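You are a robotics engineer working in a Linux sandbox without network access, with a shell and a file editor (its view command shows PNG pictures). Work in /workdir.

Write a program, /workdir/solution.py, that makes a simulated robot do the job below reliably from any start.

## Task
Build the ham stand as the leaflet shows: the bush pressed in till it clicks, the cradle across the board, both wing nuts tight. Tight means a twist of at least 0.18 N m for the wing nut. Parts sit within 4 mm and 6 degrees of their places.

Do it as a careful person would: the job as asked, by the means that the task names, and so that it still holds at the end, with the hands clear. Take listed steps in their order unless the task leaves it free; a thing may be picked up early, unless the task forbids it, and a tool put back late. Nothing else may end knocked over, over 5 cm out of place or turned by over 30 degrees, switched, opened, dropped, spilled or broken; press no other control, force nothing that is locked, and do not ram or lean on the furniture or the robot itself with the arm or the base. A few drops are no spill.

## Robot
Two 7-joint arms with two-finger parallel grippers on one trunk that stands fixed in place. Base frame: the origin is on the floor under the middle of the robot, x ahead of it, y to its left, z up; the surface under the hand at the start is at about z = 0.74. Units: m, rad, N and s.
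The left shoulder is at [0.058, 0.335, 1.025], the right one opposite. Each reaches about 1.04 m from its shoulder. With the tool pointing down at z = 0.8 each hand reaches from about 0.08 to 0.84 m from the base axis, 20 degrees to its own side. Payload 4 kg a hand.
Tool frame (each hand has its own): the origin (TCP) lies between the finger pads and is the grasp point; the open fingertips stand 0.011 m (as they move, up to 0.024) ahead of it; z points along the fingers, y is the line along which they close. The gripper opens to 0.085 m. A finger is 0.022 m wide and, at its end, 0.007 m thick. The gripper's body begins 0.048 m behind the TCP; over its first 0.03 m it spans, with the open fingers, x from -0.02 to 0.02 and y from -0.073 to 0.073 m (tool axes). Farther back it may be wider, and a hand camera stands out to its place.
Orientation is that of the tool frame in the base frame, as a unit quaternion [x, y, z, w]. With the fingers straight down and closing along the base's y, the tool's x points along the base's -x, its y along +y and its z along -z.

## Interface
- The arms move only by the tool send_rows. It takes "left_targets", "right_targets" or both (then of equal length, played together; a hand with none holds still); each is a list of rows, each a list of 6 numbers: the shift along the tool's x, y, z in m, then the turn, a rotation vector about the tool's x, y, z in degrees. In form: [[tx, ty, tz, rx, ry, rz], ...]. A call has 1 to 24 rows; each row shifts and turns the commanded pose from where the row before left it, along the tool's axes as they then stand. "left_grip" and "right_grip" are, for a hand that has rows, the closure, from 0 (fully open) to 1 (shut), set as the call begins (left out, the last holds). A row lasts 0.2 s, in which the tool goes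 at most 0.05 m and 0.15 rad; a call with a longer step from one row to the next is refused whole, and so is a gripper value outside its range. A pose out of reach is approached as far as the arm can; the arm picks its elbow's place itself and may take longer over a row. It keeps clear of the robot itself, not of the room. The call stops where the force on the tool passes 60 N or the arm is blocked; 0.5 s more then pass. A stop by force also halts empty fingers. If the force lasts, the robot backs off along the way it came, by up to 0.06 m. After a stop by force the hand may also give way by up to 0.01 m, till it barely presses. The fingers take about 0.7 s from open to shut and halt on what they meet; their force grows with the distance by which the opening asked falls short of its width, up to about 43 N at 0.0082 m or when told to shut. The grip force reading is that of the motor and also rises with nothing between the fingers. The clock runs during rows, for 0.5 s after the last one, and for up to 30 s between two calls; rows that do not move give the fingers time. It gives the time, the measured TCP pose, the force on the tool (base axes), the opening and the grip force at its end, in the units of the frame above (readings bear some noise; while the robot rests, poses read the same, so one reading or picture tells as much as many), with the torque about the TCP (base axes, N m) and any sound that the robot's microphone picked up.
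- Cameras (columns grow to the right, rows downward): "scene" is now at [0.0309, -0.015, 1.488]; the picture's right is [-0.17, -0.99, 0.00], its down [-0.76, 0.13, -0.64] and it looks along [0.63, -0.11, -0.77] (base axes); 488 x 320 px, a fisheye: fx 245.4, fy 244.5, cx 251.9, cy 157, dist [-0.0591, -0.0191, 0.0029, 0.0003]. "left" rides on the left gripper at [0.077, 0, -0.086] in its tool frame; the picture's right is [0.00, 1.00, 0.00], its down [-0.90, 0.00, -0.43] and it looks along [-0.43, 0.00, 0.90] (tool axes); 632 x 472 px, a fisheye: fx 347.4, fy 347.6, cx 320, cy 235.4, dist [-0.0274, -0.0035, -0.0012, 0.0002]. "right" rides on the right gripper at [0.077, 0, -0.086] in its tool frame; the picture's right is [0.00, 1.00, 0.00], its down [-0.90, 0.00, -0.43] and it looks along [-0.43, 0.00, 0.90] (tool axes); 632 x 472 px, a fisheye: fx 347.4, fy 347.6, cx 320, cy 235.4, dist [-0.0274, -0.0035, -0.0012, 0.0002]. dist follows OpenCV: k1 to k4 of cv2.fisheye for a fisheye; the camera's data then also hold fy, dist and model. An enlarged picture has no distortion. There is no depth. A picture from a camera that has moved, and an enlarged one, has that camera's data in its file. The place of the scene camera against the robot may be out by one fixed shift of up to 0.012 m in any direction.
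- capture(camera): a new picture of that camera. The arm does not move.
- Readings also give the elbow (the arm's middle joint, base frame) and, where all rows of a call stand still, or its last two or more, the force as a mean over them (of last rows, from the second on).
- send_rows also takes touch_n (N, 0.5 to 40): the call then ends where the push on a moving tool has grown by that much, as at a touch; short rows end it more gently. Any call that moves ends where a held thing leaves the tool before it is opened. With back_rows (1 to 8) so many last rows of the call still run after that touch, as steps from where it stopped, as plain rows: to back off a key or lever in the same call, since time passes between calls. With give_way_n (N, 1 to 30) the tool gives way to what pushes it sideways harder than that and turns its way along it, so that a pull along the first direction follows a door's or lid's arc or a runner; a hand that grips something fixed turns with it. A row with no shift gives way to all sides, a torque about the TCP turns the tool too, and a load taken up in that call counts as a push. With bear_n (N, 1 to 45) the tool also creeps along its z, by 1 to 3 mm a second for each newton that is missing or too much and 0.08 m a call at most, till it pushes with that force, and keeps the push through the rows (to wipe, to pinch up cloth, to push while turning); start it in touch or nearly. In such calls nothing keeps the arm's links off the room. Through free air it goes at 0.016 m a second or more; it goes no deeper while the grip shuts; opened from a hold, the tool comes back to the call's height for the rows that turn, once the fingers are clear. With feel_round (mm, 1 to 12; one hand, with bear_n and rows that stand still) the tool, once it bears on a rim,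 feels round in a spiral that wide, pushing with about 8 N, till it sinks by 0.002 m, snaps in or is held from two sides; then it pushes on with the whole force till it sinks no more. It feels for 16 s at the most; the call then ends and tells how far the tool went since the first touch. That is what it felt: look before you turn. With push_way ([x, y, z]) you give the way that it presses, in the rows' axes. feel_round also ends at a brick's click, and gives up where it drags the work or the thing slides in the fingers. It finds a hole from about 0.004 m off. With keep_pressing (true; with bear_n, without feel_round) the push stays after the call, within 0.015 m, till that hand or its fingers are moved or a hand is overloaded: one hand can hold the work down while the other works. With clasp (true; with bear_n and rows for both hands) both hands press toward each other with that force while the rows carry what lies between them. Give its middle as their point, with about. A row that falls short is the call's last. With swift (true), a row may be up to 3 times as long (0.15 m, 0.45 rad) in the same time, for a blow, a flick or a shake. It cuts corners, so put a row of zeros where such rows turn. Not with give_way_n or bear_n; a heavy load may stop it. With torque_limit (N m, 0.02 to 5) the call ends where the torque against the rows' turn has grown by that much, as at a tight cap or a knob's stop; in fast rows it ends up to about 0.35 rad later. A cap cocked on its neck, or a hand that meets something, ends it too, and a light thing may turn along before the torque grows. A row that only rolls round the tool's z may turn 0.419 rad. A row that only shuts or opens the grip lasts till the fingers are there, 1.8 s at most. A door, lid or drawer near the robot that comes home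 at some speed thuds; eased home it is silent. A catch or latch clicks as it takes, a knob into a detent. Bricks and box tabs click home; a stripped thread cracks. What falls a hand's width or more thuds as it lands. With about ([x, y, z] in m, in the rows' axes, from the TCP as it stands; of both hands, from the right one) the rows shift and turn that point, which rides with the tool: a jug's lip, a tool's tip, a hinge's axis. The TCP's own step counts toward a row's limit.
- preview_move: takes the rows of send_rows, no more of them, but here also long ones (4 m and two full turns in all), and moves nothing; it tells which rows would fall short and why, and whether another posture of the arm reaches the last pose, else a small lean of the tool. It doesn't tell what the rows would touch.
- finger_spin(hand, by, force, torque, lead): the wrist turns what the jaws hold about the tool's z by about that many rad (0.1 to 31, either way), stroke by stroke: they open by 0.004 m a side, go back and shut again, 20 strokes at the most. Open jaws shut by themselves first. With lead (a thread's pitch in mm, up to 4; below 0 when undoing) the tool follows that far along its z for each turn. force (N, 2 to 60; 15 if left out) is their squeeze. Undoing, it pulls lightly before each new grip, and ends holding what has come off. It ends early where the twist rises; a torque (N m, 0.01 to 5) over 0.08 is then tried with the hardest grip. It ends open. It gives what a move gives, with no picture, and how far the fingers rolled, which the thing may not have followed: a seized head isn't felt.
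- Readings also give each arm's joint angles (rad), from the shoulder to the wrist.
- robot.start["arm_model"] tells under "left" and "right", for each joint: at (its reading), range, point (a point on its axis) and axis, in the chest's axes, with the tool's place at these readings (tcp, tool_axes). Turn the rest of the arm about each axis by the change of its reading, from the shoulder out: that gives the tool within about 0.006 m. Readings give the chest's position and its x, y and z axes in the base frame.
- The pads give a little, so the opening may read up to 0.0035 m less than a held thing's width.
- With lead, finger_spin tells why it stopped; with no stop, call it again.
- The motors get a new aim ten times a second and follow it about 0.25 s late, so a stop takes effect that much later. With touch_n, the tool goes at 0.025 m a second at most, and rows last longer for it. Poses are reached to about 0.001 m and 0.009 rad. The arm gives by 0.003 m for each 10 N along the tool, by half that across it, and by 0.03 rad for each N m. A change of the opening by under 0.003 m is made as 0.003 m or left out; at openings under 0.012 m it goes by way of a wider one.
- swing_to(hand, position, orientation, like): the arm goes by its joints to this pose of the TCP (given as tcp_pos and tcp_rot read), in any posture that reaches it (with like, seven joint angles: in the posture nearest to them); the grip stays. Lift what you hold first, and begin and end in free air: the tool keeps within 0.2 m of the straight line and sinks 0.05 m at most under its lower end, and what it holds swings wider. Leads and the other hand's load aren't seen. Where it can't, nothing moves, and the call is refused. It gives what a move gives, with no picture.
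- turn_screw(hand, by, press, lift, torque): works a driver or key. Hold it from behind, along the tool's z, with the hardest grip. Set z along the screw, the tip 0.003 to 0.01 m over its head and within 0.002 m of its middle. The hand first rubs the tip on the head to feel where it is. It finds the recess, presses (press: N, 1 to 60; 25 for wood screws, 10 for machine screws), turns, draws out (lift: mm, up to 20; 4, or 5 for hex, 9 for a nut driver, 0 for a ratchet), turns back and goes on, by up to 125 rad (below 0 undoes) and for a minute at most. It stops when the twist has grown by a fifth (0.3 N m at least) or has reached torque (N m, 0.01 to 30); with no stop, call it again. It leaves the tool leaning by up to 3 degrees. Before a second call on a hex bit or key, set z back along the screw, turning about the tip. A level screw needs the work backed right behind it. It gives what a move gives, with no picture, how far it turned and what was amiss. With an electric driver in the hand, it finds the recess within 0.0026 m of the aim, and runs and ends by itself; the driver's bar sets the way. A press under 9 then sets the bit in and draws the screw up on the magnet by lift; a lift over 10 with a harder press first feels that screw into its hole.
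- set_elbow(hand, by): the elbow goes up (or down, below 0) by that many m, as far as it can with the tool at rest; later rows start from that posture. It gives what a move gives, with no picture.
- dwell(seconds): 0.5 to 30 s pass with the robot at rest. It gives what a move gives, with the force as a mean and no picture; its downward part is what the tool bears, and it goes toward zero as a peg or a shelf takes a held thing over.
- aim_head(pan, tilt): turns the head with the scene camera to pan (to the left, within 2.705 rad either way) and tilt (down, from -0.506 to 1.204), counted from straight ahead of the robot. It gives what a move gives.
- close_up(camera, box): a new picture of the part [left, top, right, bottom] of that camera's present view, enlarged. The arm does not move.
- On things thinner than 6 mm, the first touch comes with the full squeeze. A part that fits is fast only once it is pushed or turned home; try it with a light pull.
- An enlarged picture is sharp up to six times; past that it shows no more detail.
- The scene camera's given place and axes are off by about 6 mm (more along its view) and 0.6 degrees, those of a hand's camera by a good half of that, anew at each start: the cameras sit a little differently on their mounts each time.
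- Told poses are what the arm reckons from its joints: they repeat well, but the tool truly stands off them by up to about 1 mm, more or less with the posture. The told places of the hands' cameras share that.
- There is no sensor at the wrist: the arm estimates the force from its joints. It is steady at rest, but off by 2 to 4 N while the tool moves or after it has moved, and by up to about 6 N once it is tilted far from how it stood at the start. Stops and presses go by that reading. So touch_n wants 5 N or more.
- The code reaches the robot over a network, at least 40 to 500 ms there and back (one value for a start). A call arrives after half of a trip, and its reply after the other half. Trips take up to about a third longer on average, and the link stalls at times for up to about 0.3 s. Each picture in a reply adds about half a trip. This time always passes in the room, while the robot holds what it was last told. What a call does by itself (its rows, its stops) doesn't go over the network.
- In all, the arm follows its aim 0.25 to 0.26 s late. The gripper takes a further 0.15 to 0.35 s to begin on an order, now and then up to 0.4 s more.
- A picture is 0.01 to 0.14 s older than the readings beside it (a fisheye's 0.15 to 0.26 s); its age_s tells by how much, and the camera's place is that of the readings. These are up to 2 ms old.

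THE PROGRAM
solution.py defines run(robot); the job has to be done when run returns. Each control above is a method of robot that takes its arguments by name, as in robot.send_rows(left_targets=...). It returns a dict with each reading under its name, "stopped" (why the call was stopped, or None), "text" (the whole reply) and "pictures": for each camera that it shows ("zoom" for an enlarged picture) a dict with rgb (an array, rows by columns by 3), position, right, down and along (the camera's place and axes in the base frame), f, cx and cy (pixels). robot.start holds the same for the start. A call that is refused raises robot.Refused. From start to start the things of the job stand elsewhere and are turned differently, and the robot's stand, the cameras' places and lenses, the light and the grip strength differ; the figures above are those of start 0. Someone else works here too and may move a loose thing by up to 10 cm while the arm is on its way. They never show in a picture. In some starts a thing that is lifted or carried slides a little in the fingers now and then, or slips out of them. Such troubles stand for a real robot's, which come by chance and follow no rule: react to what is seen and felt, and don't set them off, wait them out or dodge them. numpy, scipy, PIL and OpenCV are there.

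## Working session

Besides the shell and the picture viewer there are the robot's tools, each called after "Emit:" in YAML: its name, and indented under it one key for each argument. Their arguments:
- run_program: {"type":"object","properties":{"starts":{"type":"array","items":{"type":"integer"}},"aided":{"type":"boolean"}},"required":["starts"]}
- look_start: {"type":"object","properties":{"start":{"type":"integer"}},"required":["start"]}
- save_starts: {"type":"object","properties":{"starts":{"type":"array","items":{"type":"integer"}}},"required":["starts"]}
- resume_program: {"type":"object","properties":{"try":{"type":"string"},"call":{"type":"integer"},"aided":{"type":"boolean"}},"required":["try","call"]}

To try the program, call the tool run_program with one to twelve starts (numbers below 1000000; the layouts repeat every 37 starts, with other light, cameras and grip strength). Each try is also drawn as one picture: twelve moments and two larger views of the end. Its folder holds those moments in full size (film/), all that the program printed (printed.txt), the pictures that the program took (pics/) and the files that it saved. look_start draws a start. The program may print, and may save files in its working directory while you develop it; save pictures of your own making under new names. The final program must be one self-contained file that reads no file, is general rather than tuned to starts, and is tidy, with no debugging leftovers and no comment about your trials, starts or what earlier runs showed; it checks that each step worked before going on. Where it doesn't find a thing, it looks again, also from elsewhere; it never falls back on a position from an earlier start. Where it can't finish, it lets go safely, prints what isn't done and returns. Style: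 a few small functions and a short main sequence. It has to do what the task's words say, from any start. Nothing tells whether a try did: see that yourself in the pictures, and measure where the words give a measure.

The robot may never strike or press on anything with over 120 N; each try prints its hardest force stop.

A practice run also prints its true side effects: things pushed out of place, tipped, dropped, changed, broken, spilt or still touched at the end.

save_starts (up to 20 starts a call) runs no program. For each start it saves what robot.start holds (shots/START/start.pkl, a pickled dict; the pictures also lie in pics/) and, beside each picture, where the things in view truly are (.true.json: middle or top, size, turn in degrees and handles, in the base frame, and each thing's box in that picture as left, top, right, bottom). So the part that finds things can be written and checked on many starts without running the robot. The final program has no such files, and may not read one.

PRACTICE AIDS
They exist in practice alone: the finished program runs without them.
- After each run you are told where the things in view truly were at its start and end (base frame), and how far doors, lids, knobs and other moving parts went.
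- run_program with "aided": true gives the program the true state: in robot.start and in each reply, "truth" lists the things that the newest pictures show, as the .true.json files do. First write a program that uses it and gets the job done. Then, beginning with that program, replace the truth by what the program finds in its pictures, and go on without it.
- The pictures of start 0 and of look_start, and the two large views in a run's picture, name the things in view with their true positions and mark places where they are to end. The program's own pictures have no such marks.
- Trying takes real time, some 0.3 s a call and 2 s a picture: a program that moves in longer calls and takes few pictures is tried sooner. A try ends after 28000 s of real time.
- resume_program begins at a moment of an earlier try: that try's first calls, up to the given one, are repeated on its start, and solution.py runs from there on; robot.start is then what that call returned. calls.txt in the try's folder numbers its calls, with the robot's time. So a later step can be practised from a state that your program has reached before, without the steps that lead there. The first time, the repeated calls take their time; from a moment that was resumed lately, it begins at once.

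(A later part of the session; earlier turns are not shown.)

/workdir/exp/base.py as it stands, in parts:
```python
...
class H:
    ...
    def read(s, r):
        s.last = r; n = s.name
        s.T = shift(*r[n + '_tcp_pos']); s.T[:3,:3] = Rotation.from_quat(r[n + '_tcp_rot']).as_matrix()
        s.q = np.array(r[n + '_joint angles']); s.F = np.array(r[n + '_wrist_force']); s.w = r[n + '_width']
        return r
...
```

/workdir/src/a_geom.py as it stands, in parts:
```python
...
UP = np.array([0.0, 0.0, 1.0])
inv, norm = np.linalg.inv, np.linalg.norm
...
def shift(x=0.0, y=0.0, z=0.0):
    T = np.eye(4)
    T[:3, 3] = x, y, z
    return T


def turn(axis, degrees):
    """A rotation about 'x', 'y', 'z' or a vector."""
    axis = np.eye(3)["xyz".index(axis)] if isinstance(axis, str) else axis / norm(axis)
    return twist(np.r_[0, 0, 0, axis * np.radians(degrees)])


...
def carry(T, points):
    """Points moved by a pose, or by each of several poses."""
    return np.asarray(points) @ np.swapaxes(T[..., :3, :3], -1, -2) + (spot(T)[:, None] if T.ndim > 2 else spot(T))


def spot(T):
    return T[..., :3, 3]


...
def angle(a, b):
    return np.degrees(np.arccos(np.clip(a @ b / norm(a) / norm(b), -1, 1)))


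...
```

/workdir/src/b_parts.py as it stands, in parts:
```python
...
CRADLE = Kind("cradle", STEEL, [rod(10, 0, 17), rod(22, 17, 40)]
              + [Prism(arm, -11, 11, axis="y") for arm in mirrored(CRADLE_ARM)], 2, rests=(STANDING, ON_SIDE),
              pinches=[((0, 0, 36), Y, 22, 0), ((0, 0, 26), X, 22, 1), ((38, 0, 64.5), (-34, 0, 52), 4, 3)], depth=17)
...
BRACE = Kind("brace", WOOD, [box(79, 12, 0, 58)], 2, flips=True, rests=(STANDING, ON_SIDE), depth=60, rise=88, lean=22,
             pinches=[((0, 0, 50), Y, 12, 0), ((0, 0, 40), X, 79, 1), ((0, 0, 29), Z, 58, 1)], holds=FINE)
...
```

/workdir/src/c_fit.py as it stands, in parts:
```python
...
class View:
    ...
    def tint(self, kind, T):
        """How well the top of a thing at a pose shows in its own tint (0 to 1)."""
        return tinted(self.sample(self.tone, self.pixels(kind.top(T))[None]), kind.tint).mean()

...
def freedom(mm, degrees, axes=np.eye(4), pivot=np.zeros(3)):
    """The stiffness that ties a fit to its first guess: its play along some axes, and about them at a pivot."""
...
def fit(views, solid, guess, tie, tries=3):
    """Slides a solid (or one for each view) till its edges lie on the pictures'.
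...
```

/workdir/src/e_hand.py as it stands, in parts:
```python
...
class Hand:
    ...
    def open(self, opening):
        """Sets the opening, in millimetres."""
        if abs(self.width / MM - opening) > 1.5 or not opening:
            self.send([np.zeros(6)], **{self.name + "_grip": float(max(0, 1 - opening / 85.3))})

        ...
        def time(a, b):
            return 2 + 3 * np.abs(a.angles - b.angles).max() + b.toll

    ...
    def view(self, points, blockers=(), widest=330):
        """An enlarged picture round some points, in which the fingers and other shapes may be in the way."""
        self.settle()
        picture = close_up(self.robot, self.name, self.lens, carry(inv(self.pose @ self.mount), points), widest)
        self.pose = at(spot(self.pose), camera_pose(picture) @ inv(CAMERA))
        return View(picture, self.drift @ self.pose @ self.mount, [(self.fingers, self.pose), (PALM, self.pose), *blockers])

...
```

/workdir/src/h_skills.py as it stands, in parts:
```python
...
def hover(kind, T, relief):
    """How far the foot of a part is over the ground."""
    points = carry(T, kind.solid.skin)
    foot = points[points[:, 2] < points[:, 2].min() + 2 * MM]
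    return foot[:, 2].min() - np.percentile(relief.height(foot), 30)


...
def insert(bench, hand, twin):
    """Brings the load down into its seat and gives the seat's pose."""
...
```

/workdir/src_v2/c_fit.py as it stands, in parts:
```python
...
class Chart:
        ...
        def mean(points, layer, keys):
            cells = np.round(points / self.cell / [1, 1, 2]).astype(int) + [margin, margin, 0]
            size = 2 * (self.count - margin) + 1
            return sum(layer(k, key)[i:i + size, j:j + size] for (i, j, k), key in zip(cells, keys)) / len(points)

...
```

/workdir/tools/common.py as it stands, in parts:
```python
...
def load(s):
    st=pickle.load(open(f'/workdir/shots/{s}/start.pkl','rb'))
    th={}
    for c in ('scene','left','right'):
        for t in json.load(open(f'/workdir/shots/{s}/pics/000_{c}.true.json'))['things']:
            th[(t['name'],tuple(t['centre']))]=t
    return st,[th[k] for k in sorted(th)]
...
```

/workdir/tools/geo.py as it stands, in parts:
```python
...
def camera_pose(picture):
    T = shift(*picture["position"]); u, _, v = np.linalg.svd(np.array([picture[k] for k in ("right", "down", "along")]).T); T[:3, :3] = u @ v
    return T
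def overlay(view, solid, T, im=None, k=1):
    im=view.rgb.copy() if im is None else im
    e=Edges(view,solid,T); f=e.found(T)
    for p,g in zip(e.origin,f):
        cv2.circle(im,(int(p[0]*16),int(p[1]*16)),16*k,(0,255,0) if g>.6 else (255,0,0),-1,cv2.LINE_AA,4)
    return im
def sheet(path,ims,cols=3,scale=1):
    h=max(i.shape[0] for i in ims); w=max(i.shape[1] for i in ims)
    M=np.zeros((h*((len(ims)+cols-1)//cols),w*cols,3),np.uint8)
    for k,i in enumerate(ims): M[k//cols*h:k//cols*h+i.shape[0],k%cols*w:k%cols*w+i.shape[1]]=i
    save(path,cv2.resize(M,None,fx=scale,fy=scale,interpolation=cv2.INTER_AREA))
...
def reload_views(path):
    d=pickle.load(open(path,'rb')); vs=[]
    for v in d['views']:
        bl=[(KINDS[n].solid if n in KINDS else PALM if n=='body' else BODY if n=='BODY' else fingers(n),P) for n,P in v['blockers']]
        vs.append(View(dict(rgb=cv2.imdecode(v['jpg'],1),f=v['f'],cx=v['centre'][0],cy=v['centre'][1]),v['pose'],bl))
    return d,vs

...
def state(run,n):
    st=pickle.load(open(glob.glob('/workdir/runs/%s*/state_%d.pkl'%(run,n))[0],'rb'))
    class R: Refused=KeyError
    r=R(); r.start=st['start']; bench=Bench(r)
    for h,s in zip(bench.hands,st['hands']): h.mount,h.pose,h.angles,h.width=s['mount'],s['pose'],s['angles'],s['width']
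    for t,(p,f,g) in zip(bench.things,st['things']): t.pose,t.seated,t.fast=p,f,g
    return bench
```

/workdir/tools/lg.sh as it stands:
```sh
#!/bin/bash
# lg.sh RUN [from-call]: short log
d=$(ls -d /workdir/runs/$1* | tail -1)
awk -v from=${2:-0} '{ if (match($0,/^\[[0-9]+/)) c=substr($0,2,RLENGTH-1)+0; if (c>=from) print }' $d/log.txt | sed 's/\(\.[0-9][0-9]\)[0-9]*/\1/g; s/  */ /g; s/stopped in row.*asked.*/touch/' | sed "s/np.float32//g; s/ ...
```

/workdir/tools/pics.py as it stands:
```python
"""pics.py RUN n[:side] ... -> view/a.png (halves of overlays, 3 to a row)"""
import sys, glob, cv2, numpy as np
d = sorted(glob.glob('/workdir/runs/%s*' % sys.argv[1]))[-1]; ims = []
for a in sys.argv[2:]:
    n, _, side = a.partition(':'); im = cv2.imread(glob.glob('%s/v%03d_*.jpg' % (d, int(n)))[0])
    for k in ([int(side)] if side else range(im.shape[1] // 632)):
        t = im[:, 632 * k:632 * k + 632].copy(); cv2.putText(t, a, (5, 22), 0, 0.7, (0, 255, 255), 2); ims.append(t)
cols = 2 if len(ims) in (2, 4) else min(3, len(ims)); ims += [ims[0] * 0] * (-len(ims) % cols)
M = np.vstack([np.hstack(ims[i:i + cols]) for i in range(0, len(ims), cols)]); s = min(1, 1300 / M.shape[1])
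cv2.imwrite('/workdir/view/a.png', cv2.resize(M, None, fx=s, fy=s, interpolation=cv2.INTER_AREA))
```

```bash
cd /workdir && tools/lg.sh 032_start5 380 170 | grep "^\[[0-9]* [0-9]*s\] v\|STATE" | head -70; ls runs/032_start5/film | head -20
```

```text
[380 699s] v105 load upright match 0.97 moved [ 0.26 0.08 -0.2 ] [ 0.19 -0.09 -0.18] at [584. 304.1 787.5] ((0.97), (52.84)) ((0.97), (52.57))
[380 699s] vantage right 6.34 [-0.19 -0.11 0.09] [0.15 0.09 0.98]
[389 718s] v106 load upright match 0.91 moved [-0.97 0.24 -0. ] [-0.37 -0.21 -0.53] at [583.5 303.6 787.5] ((0.90), (117.23)) ((0.92), (120.32))
[389 718s] v107 board board match 0.87 moved [ 0.25 0.44 -1.32] [ 0. -0.01 -0.06] at [624.6 168.8 765.7]
[404 740s] v108 seated upright match 0.85 moved [ 0.1 -0.17 0.22] [ 0.02 0.17 -0.16] at [582.7 303.8 749.9]
[405 743s] STATE brace ['708', '523'] cpu 109
[415 766s] v109 measure brace match 0.77 moved [-0.12 0.67 1.38] [-0.01 0.02 0.23] at [ 510.4 -129.9 758.7]
[425 786s] v110 load brace match 0.96 moved [-0.01 0.02 -1.29] [0.27 0.16 0.12] at [474.7 100.6 773.3] ((0.96), (106.47)) ((0.96), (107.23))
[429 792s] STATE brace ['708', '542'] cpu 115
[440 818s] v111 measure brace match 0.83 moved [-1.73 0.7 1.16] [ 0.26 -0.13 -0.09] at [473.1 100.8 739.5]
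[448 831s] v112 load brace match 0.95 moved [-0.46 -0.36 -0.52] [-0.08 0.18 0.49] at [623.4 303.8 994.6] ((0.95), (54.34)) ((0.93), (57.00))
[448 831s] vantage right 4.00 [ 0. -0.2 0.14] [-0. 0.37 0.93]
[455 845s] v113 load brace match 0.96 moved [0.49 0.23 1.19] [ 0.93 -0.12 -0.23] at [624. 304.5 995.8] ((0.96), (218.06)) ((0.97), (216.70))
[455 845s] v114 bearer upright match 0.89 moved [-1.46 1.25 0.09] [-0.11 -0.04 0.26] at [665.7 305.8 750.5]
[455 845s] v115 bearer upright match 0.88 moved [-1.81 0.24 0.58] [ 0.15 -0.14 0.44] at [581.1 304.3 750.5]
[470 870s] v116 seated brace match 0.88 moved [ 0.47 0.68 -1.58] [ 1.09 -0. -0.06] at [623.9 305.6 844.9]
[470 870s] STATE saddle ['708', '509'] cpu 119
[480 894s] v117 measure saddle match 0.93 moved [ 0.68 0.95 -0.83] [ 0.01 0.02 -0.06] at [ 660.8 -110.1 743.2]
[488 909s] v118 load saddle match 0.95 moved [ 0.77 -0.03 -0.01] [-0.06 -0.01 0.38] at [ 625.4 304.3 1002.4] ((0.94), (156.98)) ((0.95), (159.35))
[488 909s] vantage right 6.34 [ 0. -0.22 0.09] [-0. 0.17 0.98]
[495 922s] v119 load saddle match 0.88 moved [-1.63 -0.59 0.69] [ 0.31 -0.07 -0.28] at [ 623.8 303.7 1003.1] ((0.88), (247.58)) ((0.88), (248.75))
[495 922s] v120 bearer upright match 0.85 moved [ 2.55 0.5 -0.05] [ 0.03 -0.18 0.42] at [668.6 306.3 750.4]
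[495 922s] v121 bearer upright match 0.81 moved [ 2.57 0.41 -0.02] [-0.05 -0.01 0.07] at [583.7 304.6 750.5]
[510 945s] v122 seated saddle match 0.90 moved [-0.59 0.47 -0.21] [0.24 0.02 0.05] at [625.2 305. 906.2]
[510 945s] STATE sleeve ['708', '518'] cpu 125
[521 978s] v123 measure sleeve match 0.92 moved [ 0.31 -0.5 -0.02] [0.01 0. 0.6 ] at [503. 414.3 744.1]
[529 993s] v124 load sleeve match 0.95 moved [ 0.13 -0.33 0.54] [-0.03 -0.1 0.02] at [ 669.3 303.2 1003.6] ((0.94), (79.23)) ((0.93), (74.61))
[529 993s] vantage right 6.13 [ 0. -0.2 0.14] [-0. 0.37 0.93]
[536 1006s] v125 load sleeve match 0.91 moved [-0.77 -0.97 0.22] [-0.22 0.04 -0.01] at [ 668.5 302.2 1003.8] ((0.91), (102.96)) ((0.91), (103.48))
[536 1006s] v126 bearer upright match 0.84 moved [-1.66 -1.07 0.99] [-0.36 0.26 -0.09] at [666.5 304.5 751.4]
[548 1024s] v127 seated sleeve match 0.87 moved [ 0.59 0.34 -0.34] [-0.2 0. 0.05] at [670.2 304.8 933.1]
[549 1027s] STATE sleeve ['708', '517'] cpu 131
[558 1042s] v128 measure sleeve match 0.95 moved [ 0.06 -0.61 0.04] [ 0. 0. -0.76] at [632.8 422.4 743.7]
[567 1056s] v129 load sleeve match 0.96 moved [ 0.03 -0.32 0.65] [-0. -0.11 -0. ] at [ 580.1 303.9 1003.7] ((0.96), (57.61)) ((0.95), (58.75))
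[567 1056s] vantage right 6.34 [ 0. -0.2 0.14] [-0. 0.37 0.93]
[574 1068s] v130 load sleeve match 0.90 moved [-0.69 -0.65 0.2 ] [-0.31 -0.07 -0. ] at [ 579.4 303.2 1003.9] ((0.89), (89.18)) ((0.90), (90.89))
[574 1068s] v131 bearer upright match 0.85 moved [-1.26 -0.56 0.71] [-0.2 -0.03 0.08] at [582.5 303.7 751.2]
[586 1088s] v132 seated sleeve match 0.88 moved [ 0.08 -0.17 0.41] [-0.05 -0.24 -0.33] at [579.6 303.8 933.6]
[587 1091s] STATE bar ['708', '484'] cpu 136
[596 1107s] v133 measure bar match 0.89 moved [-0.69 0.92 -2.96] [-0. -0.01 -0.1 ] at [ 660.7 -178.5 758.2]
[601 1115s] vantage right 6.19 [-0.17 0.1 0.14] [-0.64 0.37 -0.67]
[610 1131s] v134 measure bar match 0.97 moved [0.93 0.17 3.17] [ 0. -0.01 0.05] at [ 661.6 -178.3 761.3]
[610 1131s] STATE bar ['708', '506'] cpu 139
[620 1154s] v135 measure bar match 0.96 moved [ 0.45 0.3 -1.74] [-0. 0.03 0.14] at [ 662.1 -178. 759.6]
[625 1163s] vantage left 6.03 [-0.19 0.03 0.14] [ 0.37 -0.07 0.93]
[634 1178s] v136 measure bar match 0.96 moved [-0.81 0.79 -1.65] [ 0. -0.07 0.01] at [ 661.3 -177.2 757.9]
[634 1178s] STATE bar ['708', '522'] cpu 141
[643 1193s] v137 measure bar match 0.92 moved [-0.56 -0.41 0.5 ] [-0. 0.05 -0.06] at [ 660.7 -177.6 750.4]
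[651 1209s] v138 load bar match 0.86 moved [ 0.77 -0.08 -1.83] [ 0.01 -1.2 0.2 ] at [ 626.1 303.7 1001.5] ((0.85), (69.79)) ((0.86), (77.21))
[651 1209s] vantage right 5.62 [ 0. -0.2 0.14] [-0. 0.37 0.93]
[658 1222s] v139 load bar match 0.97 moved [-0.13 -0.35 1.79] [-0.18 -0.86 0.03] at [ 626.1 303.4 1003.3] ((0.96), (252.82)) ((0.97), (253.36))
[658 1222s] v140 bearer upright match 0.79 moved [-0.21 -0.14 -2.02] [-0. -0.03 -0.26] at [666.3 304.4 749.4]
[658 1222s] v141 bearer upright match 0.85 moved [-0.23 -0.19 -1.8 ] [ 0.06 -0.03 -0.11] at [582.4 303.6 749.4]
[670 1239s] v142 seated bar match 0.94 moved [ 0.22 -0.66 -0.23] [-0.02 0.03 -0.06] at [624.5 303.4 961.2]
[670 1239s] STATE wing nut ['708', '534'] cpu 146
[680 1258s] v143 measure wing nut match 0.93 moved [ 0.85 -1.67 -0.68] [ 0. -0. 0.61] at [ 458. -156.4 751.4]
[680 1258s] v144 measure wing nut match 0.90 moved [ 1. -1.56 -0.34] [28.99 15.03 0.73] at [ 458.2 -156.4 751.8]
[680 1258s] v145 measure wing nut match 0.57 moved [-6.89 -5.64 -0.86] [ 0. -0. 0.3] at [ 467.7 -151.5 751.3]
[680 1258s] v146 measure wing nut match 0.58 moved [-6.92 -5.59 -0.89] [ 0. -0. 0.05] at [ 467.7 -151.5 751.2]
[688 1276s] v147 load wing nut match 0.95 moved [-0.23 -0.46 -0.58] [-0.58 0.6 -0.1 ] at [ 669.2 304.1 1008.4] ((0.95), (155.08)) ((0.95), (155.56))
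[688 1276s] vantage left 5.02 [-0.07 0.18 0.14] [ 0.13 -0.35 0.93]
[697 1296s] v148 load wing nut match 0.95 moved [-0.33 0.95 0.59] [ 0.27 0.07 -0.01] at [ 668.9 305.1 1009. ] ((0.95), (237.10)) ((0.95), (236.54))
[697 1296s] v149 bearer upright match 0.80 moved [ 0.5 -0.16 0.24] [-0.03 -0.14 -0. ] at [667.1 304.2 749.6]
[710 1315s] v150 seated wing nut match 0.98 moved [-0.16 0.36 0.28] [ 0.02 0.31 -0.19] at [669.4 304.6 975.7]
[710 1315s] STATE wing nut ['708', '507'] cpu 153
[721 1340s] v151 nut wing nut match 0.94 moved [-0.6 0.5 1.13] [ 0.07 -0.06 0.52] at [668.8 305.1 976.9]
[728 1351s] v152 nut wing nut match 0.95 moved [ 0.81 0.32 -0.35] [-0.09 0.03 1.2 ] at [669.6 305.4 976.5]
[734 1365s] v153 nut wing nut match 0.95 moved [-0.07 0.1 -0.39] [-0.08 0.02 1.25] at [669.5 305.5 976.1]
[740 1382s] v154 nut wing nut match 0.93 moved [ 0.13 0.44 -0.37] [-0.09 0.04 1.12] at [669.7 305.9 975.7]
[746 1396s] v155 nut wing nut match 0.94 moved [-0.39 0.06 -0.57] [-0.08 0.02 1.41] at [669.3 306. 975.2]
00_0s.png
01_35s.png
02_90s.png
03_149s.png
04_242s.png
05_376s.png
06_519s.png
07_676s.png
08_838s.png
09_1039s.png
10_1284s.png
11_1580s.png
```

```bash
cd /workdir && python3 tools/pics.py 032_start5 109:0 133:0 137:0 143:0 && grep -n "close_up" runs/032_start5/calls.txt | head -20; ls runs/032_start5/pics | head -30
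```

```text
4:4 5.3 s close_up
7:7 8.7 s close_up
11:11 15.7 s close_up
14:14 18.9 s close_up
17:17 21.4 s close_up
20:20 24.5 s close_up
23:23 27.2 s close_up
26:26 29.6 s close_up
30:30 36.7 s close_up
32:32 44.4 s close_up
35:35 48.5 s close_up
37:37 52.4 s close_up
40:40 57.3 s close_up
42:42 64.0 s close_up
44:44 68.9 s close_up
46:46 71.0 s close_up
48:48 73.0 s close_up
50:50 78.4 s close_up
52:52 80.9 s close_up
55:55 84.5 s close_up
000_left.json
000_left.png
000_right.json
000_right.png
000_scene.json
000_scene.png
005_zoom.json
005_zoom.png
008_zoom.json
008_zoom.png
013_zoom.json
013_zoom.png
017_zoom.json
017_zoom.png
019_scene.json
019_scene.png
020_zoom.json
020_zoom.png
022_scene.json
022_scene.png
023_zoom.json
023_zoom.png
025_scene.json
025_scene.png
026_zoom.json
026_zoom.png
028_scene.json
028_scene.png
029_zoom.json
029_zoom.png
```

View /workdir/view/a.png

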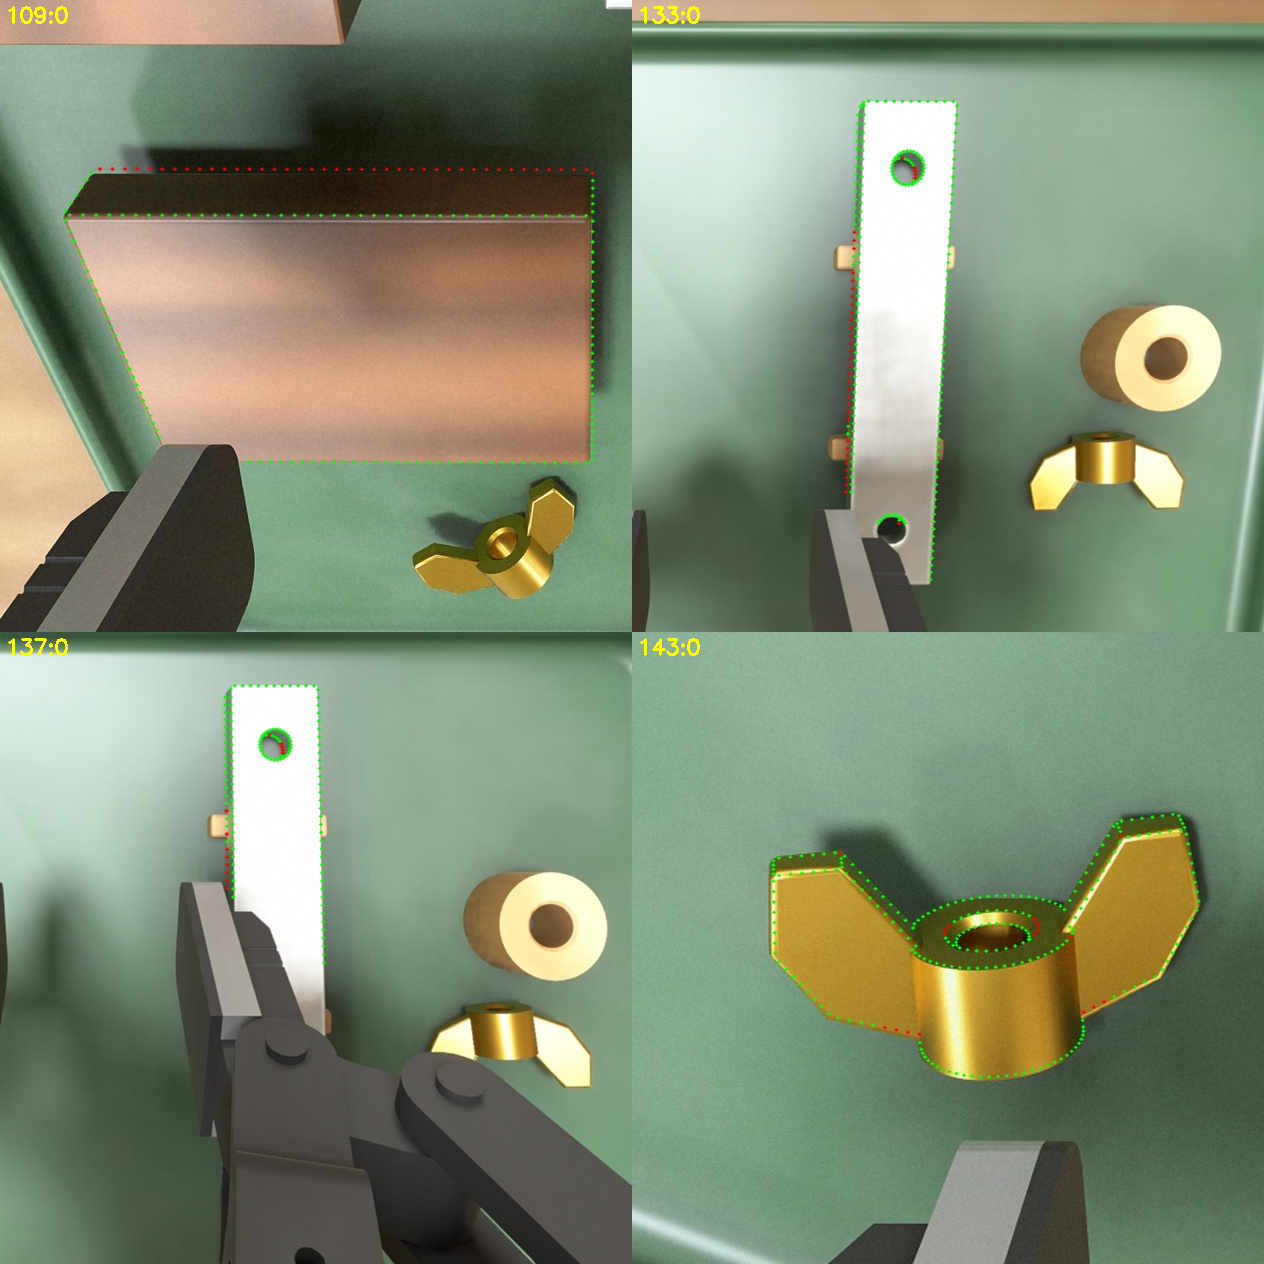

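```bash
cd /workdir && python3 - <<'E'
exec(open('tools/geo.py').read())
import os
b=state('032_start5',405)
br=[p for p in b.parts if p.kind is BRACE][0]
print(br.pose, br.middle)
best=[]
for f in sorted(glob.glob('runs/032_start5/pics/*_zoom.json'))[100:]:
    import json
    d=json.load(open(f)); n=int(os.path.basename(f)[:-10])
    T=camera_pose(d); p=carry(inv(T),br.middle); px=d['f']*p[:2]/p[2]+[d['cx'],d['cy']]
    if p[2]>0 and (px>30).all() and (px<600).all(): print(n,px,p[2],d['f'])
E
```

```text
[[-0.021 -0.     1.     0.51 ]
 [ 1.    -0.     0.021 -0.13 ]
 [ 0.     1.     0.     0.757]
 [ 0.     0.     0.     1.   ]] [ 0.539 -0.13   0.757]
```

View /workdir/runs/032_start5/film/11_1580s.png

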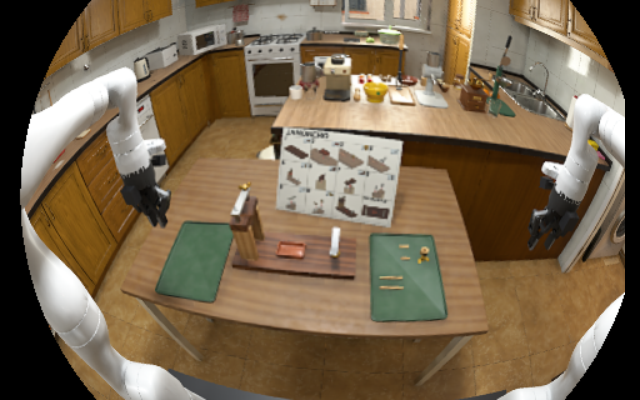

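```bash
cd /workdir && tools/lg.sh 032_start9 0 150 | grep -i "cradle" | head -50; cat /tmp/se.py
```

```text
[40 49s] worth cradle 0.18 [346.9 536.2 760.35]
[61 82s] worth cradle 0.68 [ 648.5 -318.06 735.8 ]
[63 86s] v030 measure cradle match 0.70 moved [-0.79 -0.72 0.94] [ 0.31 -0.14 -0.14] at [ 647.8 -318.6 736.7]
[63 86s] cand cradle 0.69 0.89 [ 647.8 -318.57 774.74]
[66 89s] v031 measure cradle match 0.45 moved [ 1.51 -0.08 -13.13] [ 0. -0. 0.] at [ 649.3 -318.7 723.6]
[66 89s] worth cradle 0.60 [ 645.81 -295.21 751.48]
[68 91s] v032 measure cradle match 0.41 moved [-8.27 8.29 -8.03] [-0.36 -0.16 -0.25] at [ 637.6 -287.2 743.5]
[68 91s] cand cradle 0.40 0.28 [ 637.64 -287.16 781.45]
[68 91s] worth cradle 0.55 [ 622.47 -295.1 752.45]
[70 92s] v033 measure cradle match 0.29 moved [ 1.93 8.15 -9. ] [-0.2 0.58 0.22] at [ 624. -287.1 743.4]
[70 92s] cand cradle 0.29 0.23 [ 624.01 -287.09 781.44]
[70 92s] worth cradle 0.50 [ 641.44 -409.09 753.97]
[113 145s] worth cradle 0.69 [ 637.59 -403.03 754. ]
[115 149s] v058 measure cradle match 0.53 moved [ 0.37 1.32 -1.13] [ 1.42 -2.01 1.03] at [ 637.8 -401. 754.4]
[115 149s] v059 measure cradle match 0.22 moved [-10.65 5.96 -1.14] [ 0. -0. 6.63] at [ 557. -426.4 754.4]
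[115 149s] cand cradle 0.52 0.72 [ 602.15 -414.32 754.44]
[115 149s] worth cradle 0.67 [ 639.48 -408.96 754.07]
[117 150s] v060 measure cradle match 0.52 moved [-0.78 5.34 -0.99] [ 1.08 -1.78 3.96] at [ 637.9 -401.1 754.4]
[117 150s] v061 measure cradle match 0.19 moved [-8.07 7.74 -0.98] [ 0. -0. 6.35] at [ 560. -426.7 754.4]
[117 150s] cand cradle 0.51 0.73 [ 602.29 -414.4 754.43]
[117 150s] worth cradle 0.57 [ 578.92 -377.61 756.53]
[119 152s] v062 measure cradle match 0.35 moved [ 0.7 -1.69 -2. ] [ 0.53 -0.85 -0.44] at [ 579.8 -379.1 754.4]
[119 152s] v063 measure cradle match 0.23 moved [ 0.5 5.44 -2. ] [ 0. 0. -3.11] at [ 627.5 -431. 754.4]
[119 152s] cand cradle 0.34 0.74 [ 604.45 -408.06 754.42]
[119 152s] worth cradle 0.50 [ 734.92 -365.71 755.43]
[122 156s] worth cradle 0.53 [ 509.39 -402.86 748.38]
[124 160s] v064 measure cradle match 0.50 moved [ 2.26 -6.9 -4.96] [ 0.64 -0.1 0.68] at [ 511.7 -409.3 743.4]
[124 160s] cand cradle 0.50 0.40 [ 511.72 -409.33 781.42]
[124 160s] worth cradle 0.51 [ 527.49 -403.35 746.35]
[126 162s] v065 measure cradle match 0.49 moved [ 1.05 -5.4 -2.91] [-0.49 -0.23 1.72] at [ 528.7 -409.1 743.4]
[126 162s] cand cradle 0.49 0.59 [ 528.68 -409.08 781.44]
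[126 162s] worth cradle 0.49 [ 339.53 -345.78 756.45]
[129 167s] worth cradle 0.40 [757.97 -69.61 778.54]
[132 175s] worth cradle 0.80 [ 624.65 -280.68 769.95]
[132 175s] worth cradle 0.51 [ 649.7 -237.04 753.83]
[132 175s] worth cradle 0.46 [ 371.87 -193.84 756.59]
[135 186s] worth cradle 0.48 [ 635.44 -401.19 756.97]
[138 192s] worth cradle 0.56 [ 793.6 -142.6 751.78]
[138 192s] worth cradle 0.49 [794.8 -46.23 757.26]
[141 199s] worth cradle 0.91 [ 620.07 -358.67 747.54]
[143 203s] v066 measure cradle match 0.70 moved [-1.44 3.22 -4.09] [-0.94 1.36 0.2 ] at [ 617.7 -356.1 743.4]
[143 203s] cand cradle 0.70 0.74 [ 617.72 -356.07 781.43]
[146 206s] v067 measure cradle match 0.40 moved [-0.83 3.63 0.02] [ 0.01 -0.01 0.25] at [ 616.9 -352.4 743.5]
[146 206s] worth cradle 0.61 [ 625.98 -375.64 747.2 ]
[148 208s] v068 measure cradle match 0.60 moved [-1.89 8.96 8.39] [-15.1 12.27 -4.7 ] at [ 615.7 -376.1 758. ]
[148 208s] cand cradle 0.60 0.27 [ 624.53 -366.05 793.59]
[148 208s] worth cradle 0.48 [ 639.51 -407.37 754.63]
[151 211s] worth cradle 0.54 [ 374.72 -436.56 746.22]
[153 215s] v069 measure cradle match 0.37 moved [-2.38 6.07 -6.21] [ 0.14 -0.06 -0.31] at [ 372.4 -430.4 740. ]
[153 215s] cand cradle 0.36 0.87 [ 372.38 -430.4 778.01]
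exec(open('/workdir/tools/geo.py').read())
import json
def trace(*a): pass
def picview(run,n,bench):
    p=loadpic(glob.glob('/workdir/runs/%s*/pics/%03d_zoom.png'%(run,n))[0]); C=camera_pose(p); T=C@inv(CAMERA)
    return T,p
def state(run,n):
    st=pickle.load(open(glob.glob('/workdir/runs/%s*/state_%d.pkl'%(run,n))[0],'rb'))
    class R: Refused=KeyError
    r=R(); r.start=st['start']; bench=Bench(r)
    for h,s in zip(bench.hands,st['hands']): h.mount,h.pose,h.angles,h.width=s['mount'],s['pose'],s['angles'],s['width']
    for t,(p,f,g) in zip(bench.things,st['things']): t.pose,t.seated,t.fast=p,f,g
    return bench
if __name__=='__main__':
  bench=state('030_start5',323); bench.parts[4].pose=None; ims=[]
  for n in (403,406,409):
    T,p=picview('030_start5',n,bench); v=View(p,T@bench.hands[1].mount,[(fingers(85),T),(PALM,T)])
    ray=v.pose[:3,:3]@np.r_[(np.array([316,316])-v.centre)/v.f,1]; c=spot(v.pose)+ray*(TABLE-v.pose[2,3])/ray[2]; c=np.r_[spot(v.pose)[:2],TABLE]; print(c)
    chart=Chart(v,c,0.27,1.2*MM); kind=UPRIGHT; t0=time.time()
    lays=[raised(T,h*MM) for T in kind.lays(3) for h in (6,)]
    r=spy(chart,kind,lays,6,3,known_parts(bench)); print(time.time()-t0)
    for w,T in r[:4]: print('  %.2f'%w,v.tint(kind,T),carry(T,kind.solid.middle)*1000,T[:3,2])
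    ims.append(overlay(v,kind.solid,r[0][1]))
  sheet('/workdir/view/a.png',ims,3,0.7)
```

```bash
cd /workdir && python3 tools/pics.py 032_start9 58:0 30:0 66:0 68:0; python3 - <<'E'
import sys; sys.path.insert(0,'/workdir/tools')
from common import load
st,ts=load(9)
print([t for t in ts if 'cradle' in t['name'] or 'dish' in t['name']])
E
```

```text
[{'name': 'drip dish', 'centre': [0.533, -0.372, 0.754], 'size': [0.086, 0.056, 0.021], 'yaw': -3.0, 'tilt': 0, 'foot_top_z': [0.744, 0.765], 'box': [271, 130, 329, 217]}, {'name': 'hip cradle', 'centre': [0.599, -0.413, 0.763], 'size': [0.022, 0.108, 0.076], 'yaw': 167.0, 'tilt': 67, 'foot_top_z': [0.726, 0.801], 'box': [205, 198, 300, 260]}]
```

View /workdir/view/a.png

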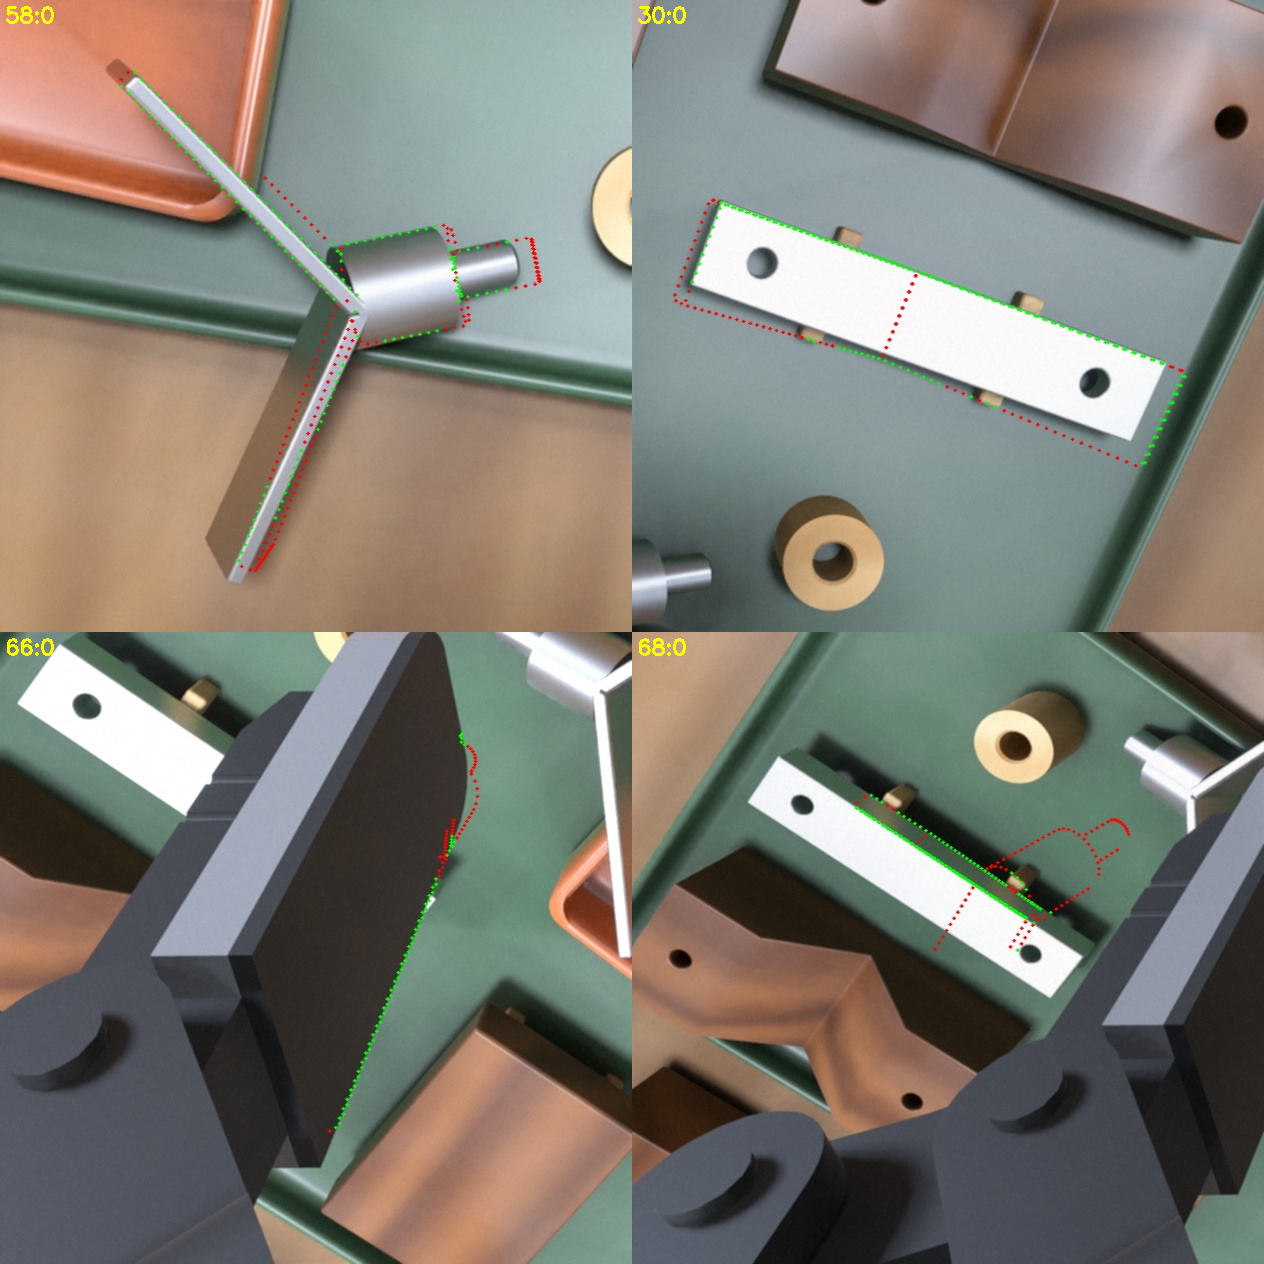

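```bash
cd /workdir && cat > /tmp/lean.py <<'E'
exec(open('/workdir/tools/geo.py').read())
bench=state('032_start9',243)
relief=bench.relief(*bench.hands)
def grounded(views,kind,T,relief):
    ray = carry(T, kind.solid.middle) - np.mean([spot(view.pose) for view in views], 0)
    return shift(*-hover(kind, T, relief) * ray / min(ray[2], -0.5 * norm(ray))) @ T
def leaning(views,kind,guess,relief,mm=4,deg=6,tries=1):
    middle=carry(guess,kind.solid.middle); res=[]
    for lean,bearing in product((11,24),range(0,360,45)):
        T=grounded(views,kind,shift(*middle)@turn(turn('z',bearing)[:3,0],lean)@shift(*-middle)@guess,relief)
        res.append(fit(views,kind.solid,T,freedom(mm,deg,pivot=T[:3,:3]@kind.solid.middle),tries))
    res.sort(key=lambda f:-f.evidence)
    b=res[0]
    for _ in range(2):
        b=max(b,fit(views,kind.solid,b.pose,freedom(mm,deg,pivot=b.pose[:3,:3]@kind.solid.middle),3),key=lambda f:f.evidence)
    return b,res
ims=[]
for n in (58,60,62,30,32,64,66,68):
    d,vs=reload_views('runs/032_start9/v%03d.pkl'%n); t0=time.time()
    for mm,deg in ((3,4),(4,6)):
        b,res=leaning(vs,CRADLE,d['guess'],relief,mm,deg)
        print(n,'%.1fs'%(time.time()-t0),'%.2f %.0f'%b[1:],['%.2f'%r.match for r in res[:5]],np.round(carry(b.pose,CRADLE.solid.middle)*1000),'tilt %.0f'%angle(b.pose[:3,2],UP),'hover %.1f'%(hover(CRADLE,b.pose,relief)*1000),'tint %.2f'%vs[0].tint(CRADLE,b.pose))
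    ims.append(overlay(vs[0],CRADLE.solid,b.pose))
sheet('view/a.png',ims[:4],2,0.8)
E
python3 /tmp/lean.py
```

```text
58 0.9s 0.80 121 ['0.80', '0.79', '0.81', '0.84', '0.61'] [ 601. -414.  764.] tilt 68 hover 2.5 tint 0.65
58 1.8s 0.84 133 ['0.84', '0.80', '0.79', '0.82', '0.61'] [ 599. -416.  752.] tilt 68 hover -10.6 tint 0.67
60 0.9s 0.81 116 ['0.80', '0.75', '0.63', '0.62', '0.64'] [ 600. -415.  762.] tilt 68 hover 0.1 tint 0.60
60 1.7s 0.82 128 ['0.82', '0.81', '0.80', '0.74', '0.64'] [ 599. -416.  750.] tilt 68 hover -11.9 tint 0.70
62 0.9s 0.49 29 ['0.47', '0.42', '0.41', '0.40', '0.38'] [ 605. -411.  773.] tilt 111 hover -12.7 tint 0.62
62 1.7s 0.49 30 ['0.49', '0.46', '0.45', '0.45', '0.45'] [ 604. -415.  774.] tilt 110 hover -9.4 tint 0.53
30 0.9s 0.66 66 ['0.64', '0.61', '0.60', '0.58', '0.58'] [ 635. -316.  790.] tilt 17 hover -8.3 tint 0.99
30 1.7s 0.65 64 ['0.61', '0.61', '0.61', '0.61', '0.60'] [ 641. -319.  780.] tilt 22 hover -17.5 tint 0.95
32 0.8s 0.54 36 ['0.54', '0.51', '0.51', '0.50', '0.49'] [ 642. -287.  783.] tilt 13 hover 1.0 tint 0.34
32 1.6s 0.60 51 ['0.57', '0.56', '0.54', '0.54', '0.52'] [ 649. -287.  782.] tilt 39 hover 5.4 tint 0.39
64 0.9s 0.74 88 ['0.74', '0.64', '0.54', '0.59', '0.58'] [ 510. -411.  778.] tilt 20 hover -2.9 tint 0.51
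64 1.7s 0.73 88 ['0.73', '0.71', '0.67', '0.59', '0.64'] [ 512. -411.  781.] tilt 30 hover 2.4 tint 0.48
66 0.9s 0.83 63 ['0.83', '0.82', '0.72', '0.94', '0.91'] [ 618. -355.  781.] tilt 5 hover -0.5 tint 0.79
66 1.7s 0.86 64 ['0.86', '0.80', '0.81', '0.74', '0.82'] [ 618. -357.  781.] tilt 15 hover -0.1 tint 0.73
68 0.9s 0.71 66 ['0.43', '0.43', '0.37', '0.37', '0.37'] [ 619. -363.  790.] tilt 18 hover 9.0 tint 0.27
68 1.8s 0.75 71 ['0.64', '0.47', '0.44', '0.43', '0.38'] [ 619. -364.  791.] tilt 29 hover 12.2 tint 0.28
```

```bash
cd /workdir && awk '{ if (match($0,/^\[[0-9]+/)) c=substr($0,2,RLENGTH-1)+0; if (c>=570 && c<=642) print }' runs/032_start9/log.txt | cut -c1-170 | sed 's/  */ /g; s/stopped in row.*/touch/'; grep -h " peck " runs/0[23]*/log.txt | grep -c None; grep -h " peck " runs/0[23]*/log.txt | grep -vc None
```

```text
[570 935s] gripped 11.80 12 [-0.28 0.56 0.29 -0.34 -0.24 0.04] [-2.9 2.4 1.5]
[572 939s] swing left [ 0.49 0.39 -0.01 1.06 -0. 1.69 -0.51] [ 0.3 0.74 0. 0.61 -0. 1.79 -0.3 ]
[576 943s] v142 load brace match 0.94 moved [-0.48 -0.07 -0.34] [0.37 0.28 0.34] at [622.9 155. 995.5] (np.float32(0.9403024), np.float32(64.295975)) (np.float32(0.95372
[576 943s] vantage right 4.33 [ 0. -0.2 0.14] [-0. 0.37 0.93]
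[576 943s] swing right [-1.13 0.33 -1.17 1.55 0.3 1.46 -0.05] [-0.2 0.91 -0.56 1.37 -0.94 0.99 2.01]
[583 956s] v143 load brace match 0.86 moved [ 2.26 -0.56 -1.21] [ 1. -0.34 -0.05] at [625.4 155. 994.3] (np.float32(0.8580251), np.float32(180.00388)) (np.float32(0.87
[583 956s] v144 bearer upright match 0.81 moved [ 0.11 -0.87 3.27] [ 0.05 -0.14 0.28] at [667.4 155.2 751.2]
[583 956s] v145 bearer upright match 0.85 moved [-0.73 -1.52 -0.18] [ 0.45 -0.13 0.46] at [582.3 155. 751.1]
[583 956s] span 74.67 [[-0.13 -1.16 0.2 ]
 [-0.8 -0.94 0.16]]
[584 962s] poise [-0.56 0.24 -0.72 -0.11 0.2 -0.17]
[585 963s] poise [-0.19 -0.15 0.28 -0.11 0.32 -0.17]
[586 965s] peck [0. 0. 0.] [-0.56 -0.06 58.98 -0.11 0.2 -0.17] [-3. 2.6 1.5] touch
[588 967s] poise [ 0.58 0.34 -0.32 -0.11 -0.26 0.28]
[589 968s] poise [ 0.48 0.24 -0.12 -0.11 -0.26 0.28]
[590 969s] poise [ 0.18 0.44 0.38 -0.11 -0.26 0.28]
[592 972s] peck [-0.3 0. 0. ] [-0.42 -0.76 58.78 -0.11 -0.26 0.28] [-4.4 2.1 -0.7] touch
[594 974s] poise [-0.12 -0.52 0.08 0. 0.09 -0.18]
[595 976s] poise [-0.16 -0.22 0.58 0. 0.2 -0.17]
[596 978s] peck [-0.3 0. 0. ] [-0.66 0.18 59.08 0. 0.2 -0.17] [-3.2 1.5 1.2] touch
[598 979s] poise [-0.02 0.04 -0.32 -0.11 -0.25 -0.18]
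[599 981s] peck [-0.3 0. 0. ] [-0.56 0.08 59.18 0. 0.2 -0.17] [-3.4 1.6 2.5] touch
[603 984s] v146 load brace match 0.93 moved [-0.53 -0.5 0.03] [-0.58 -0.46 0.03] at [624.5 153.2 995.7] (np.float32(0.93410844), np.float32(63.024784)) (np.float32(0.9
[603 984s] vantage right 3.17 [ 0. -0.2 0.14] [-0. 0.37 0.93]
[610 991s] v147 load brace match 0.84 moved [ 2.18 -1.1 -1.12] [ 0.43 0.47 -0.37] at [626.4 152.3 994.6] (np.float32(0.84376645), np.float32(174.4002)) (np.float32(0.85
[610 991s] v148 bearer upright match 0.82 moved [-0.54 -0.05 0.63] [ 0.01 0.05 -0.01] at [666.8 155.2 751.9]
[610 991s] v149 bearer upright match 0.84 moved [-0.46 0.13 0.39] [-0.07 0. 0.05] at [581.8 155. 751.5]
[610 991s] span 74.62 [[-0.64 -1.22 0.83]
 [-1.26 -0.75 0.55]]
[611 997s] poise [ 0.35 -0.37 -1.3 0.15 0.08 0.14]
[612 998s] poise [ 0.18 0.67 -0.5 0.27 -0.04 0.14]
[613 1000s] poise [ 0.18 -0.53 0.3 0.27 -0.04 0.14]
[615 1003s] peck [0. 0. 0.] [-0.16 0.53 58.6 0.15 0.08 0.14] [-1.2 1.4 -1.4] touch
[617 1004s] poise [ 0.08 -0.51 0.1 -0.3 -0.03 -0.32]
[618 1006s] poise [ 0.08 -0.47 0.1 -0.19 -0.03 -0.32]
[619 1007s] poise [-0.03 0.43 0.3 -0.19 -0.03 -0.32]
[621 1010s] peck [0. 0.3 0. ] [-0.46 0.22 58.7 -0.19 0.08 -0.32] [-1.7 0.7 0.8] touch
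[623 1012s] poise [ 0.23 -0.17 0.3 -0.19 -0.04 0.14]
[624 1014s] peck [-0.15 0.3 0. ] [ 0.18 -0.3 58.5 -0.3 -0.04 0.14] [-3.4 1.3 0.7] touch
[626 1015s] poise [-0.12 0.67 0. 0.27 -0.04 0.14]
[627 1017s] poise [-0.02 -0.63 -0.3 0.27 -0.04 0.14]
[628 1018s] poise [-0.02 0.27 0. 0.27 -0.04 0.14]
[629 1020s] peck [-0.6 -0.3 0. ] [ 0.08 0.33 58.6 0.15 -0.04 0.14] [-1.2 1.5 2.2] touch
[631 1022s] poise [-0.07 -0.38 -0. -0.19 -0.03 -0.32]
[632 1023s] peck [0.45 0.6 0. ] [-0.02 -0.71 52.7 -0.3 -0.03 -0.32] [-3.4 1.5 1.3] None
[633 1026s] slide [-0.65 -1.18 4.2 -0.19 0.08 -0.21] [-2.1 2.7 0.6] None
[634 1027s] down [-0.89 -0.94 -1.1 -0.08 0.19 -0.09] [-2.4 2.9 4. ] None
[642 1036s] v150 seated brace match 0.86 moved [ 0.5 1.3 -2.52] [ 1. -0.37 0.16] at [624.4 156.1 845.2]
[642 1036s] STATE saddle ['683', '574'] cpu 237
[642 1036s] plan saddle right 50 91 True 6.26 30.00 30.00
39
9
```

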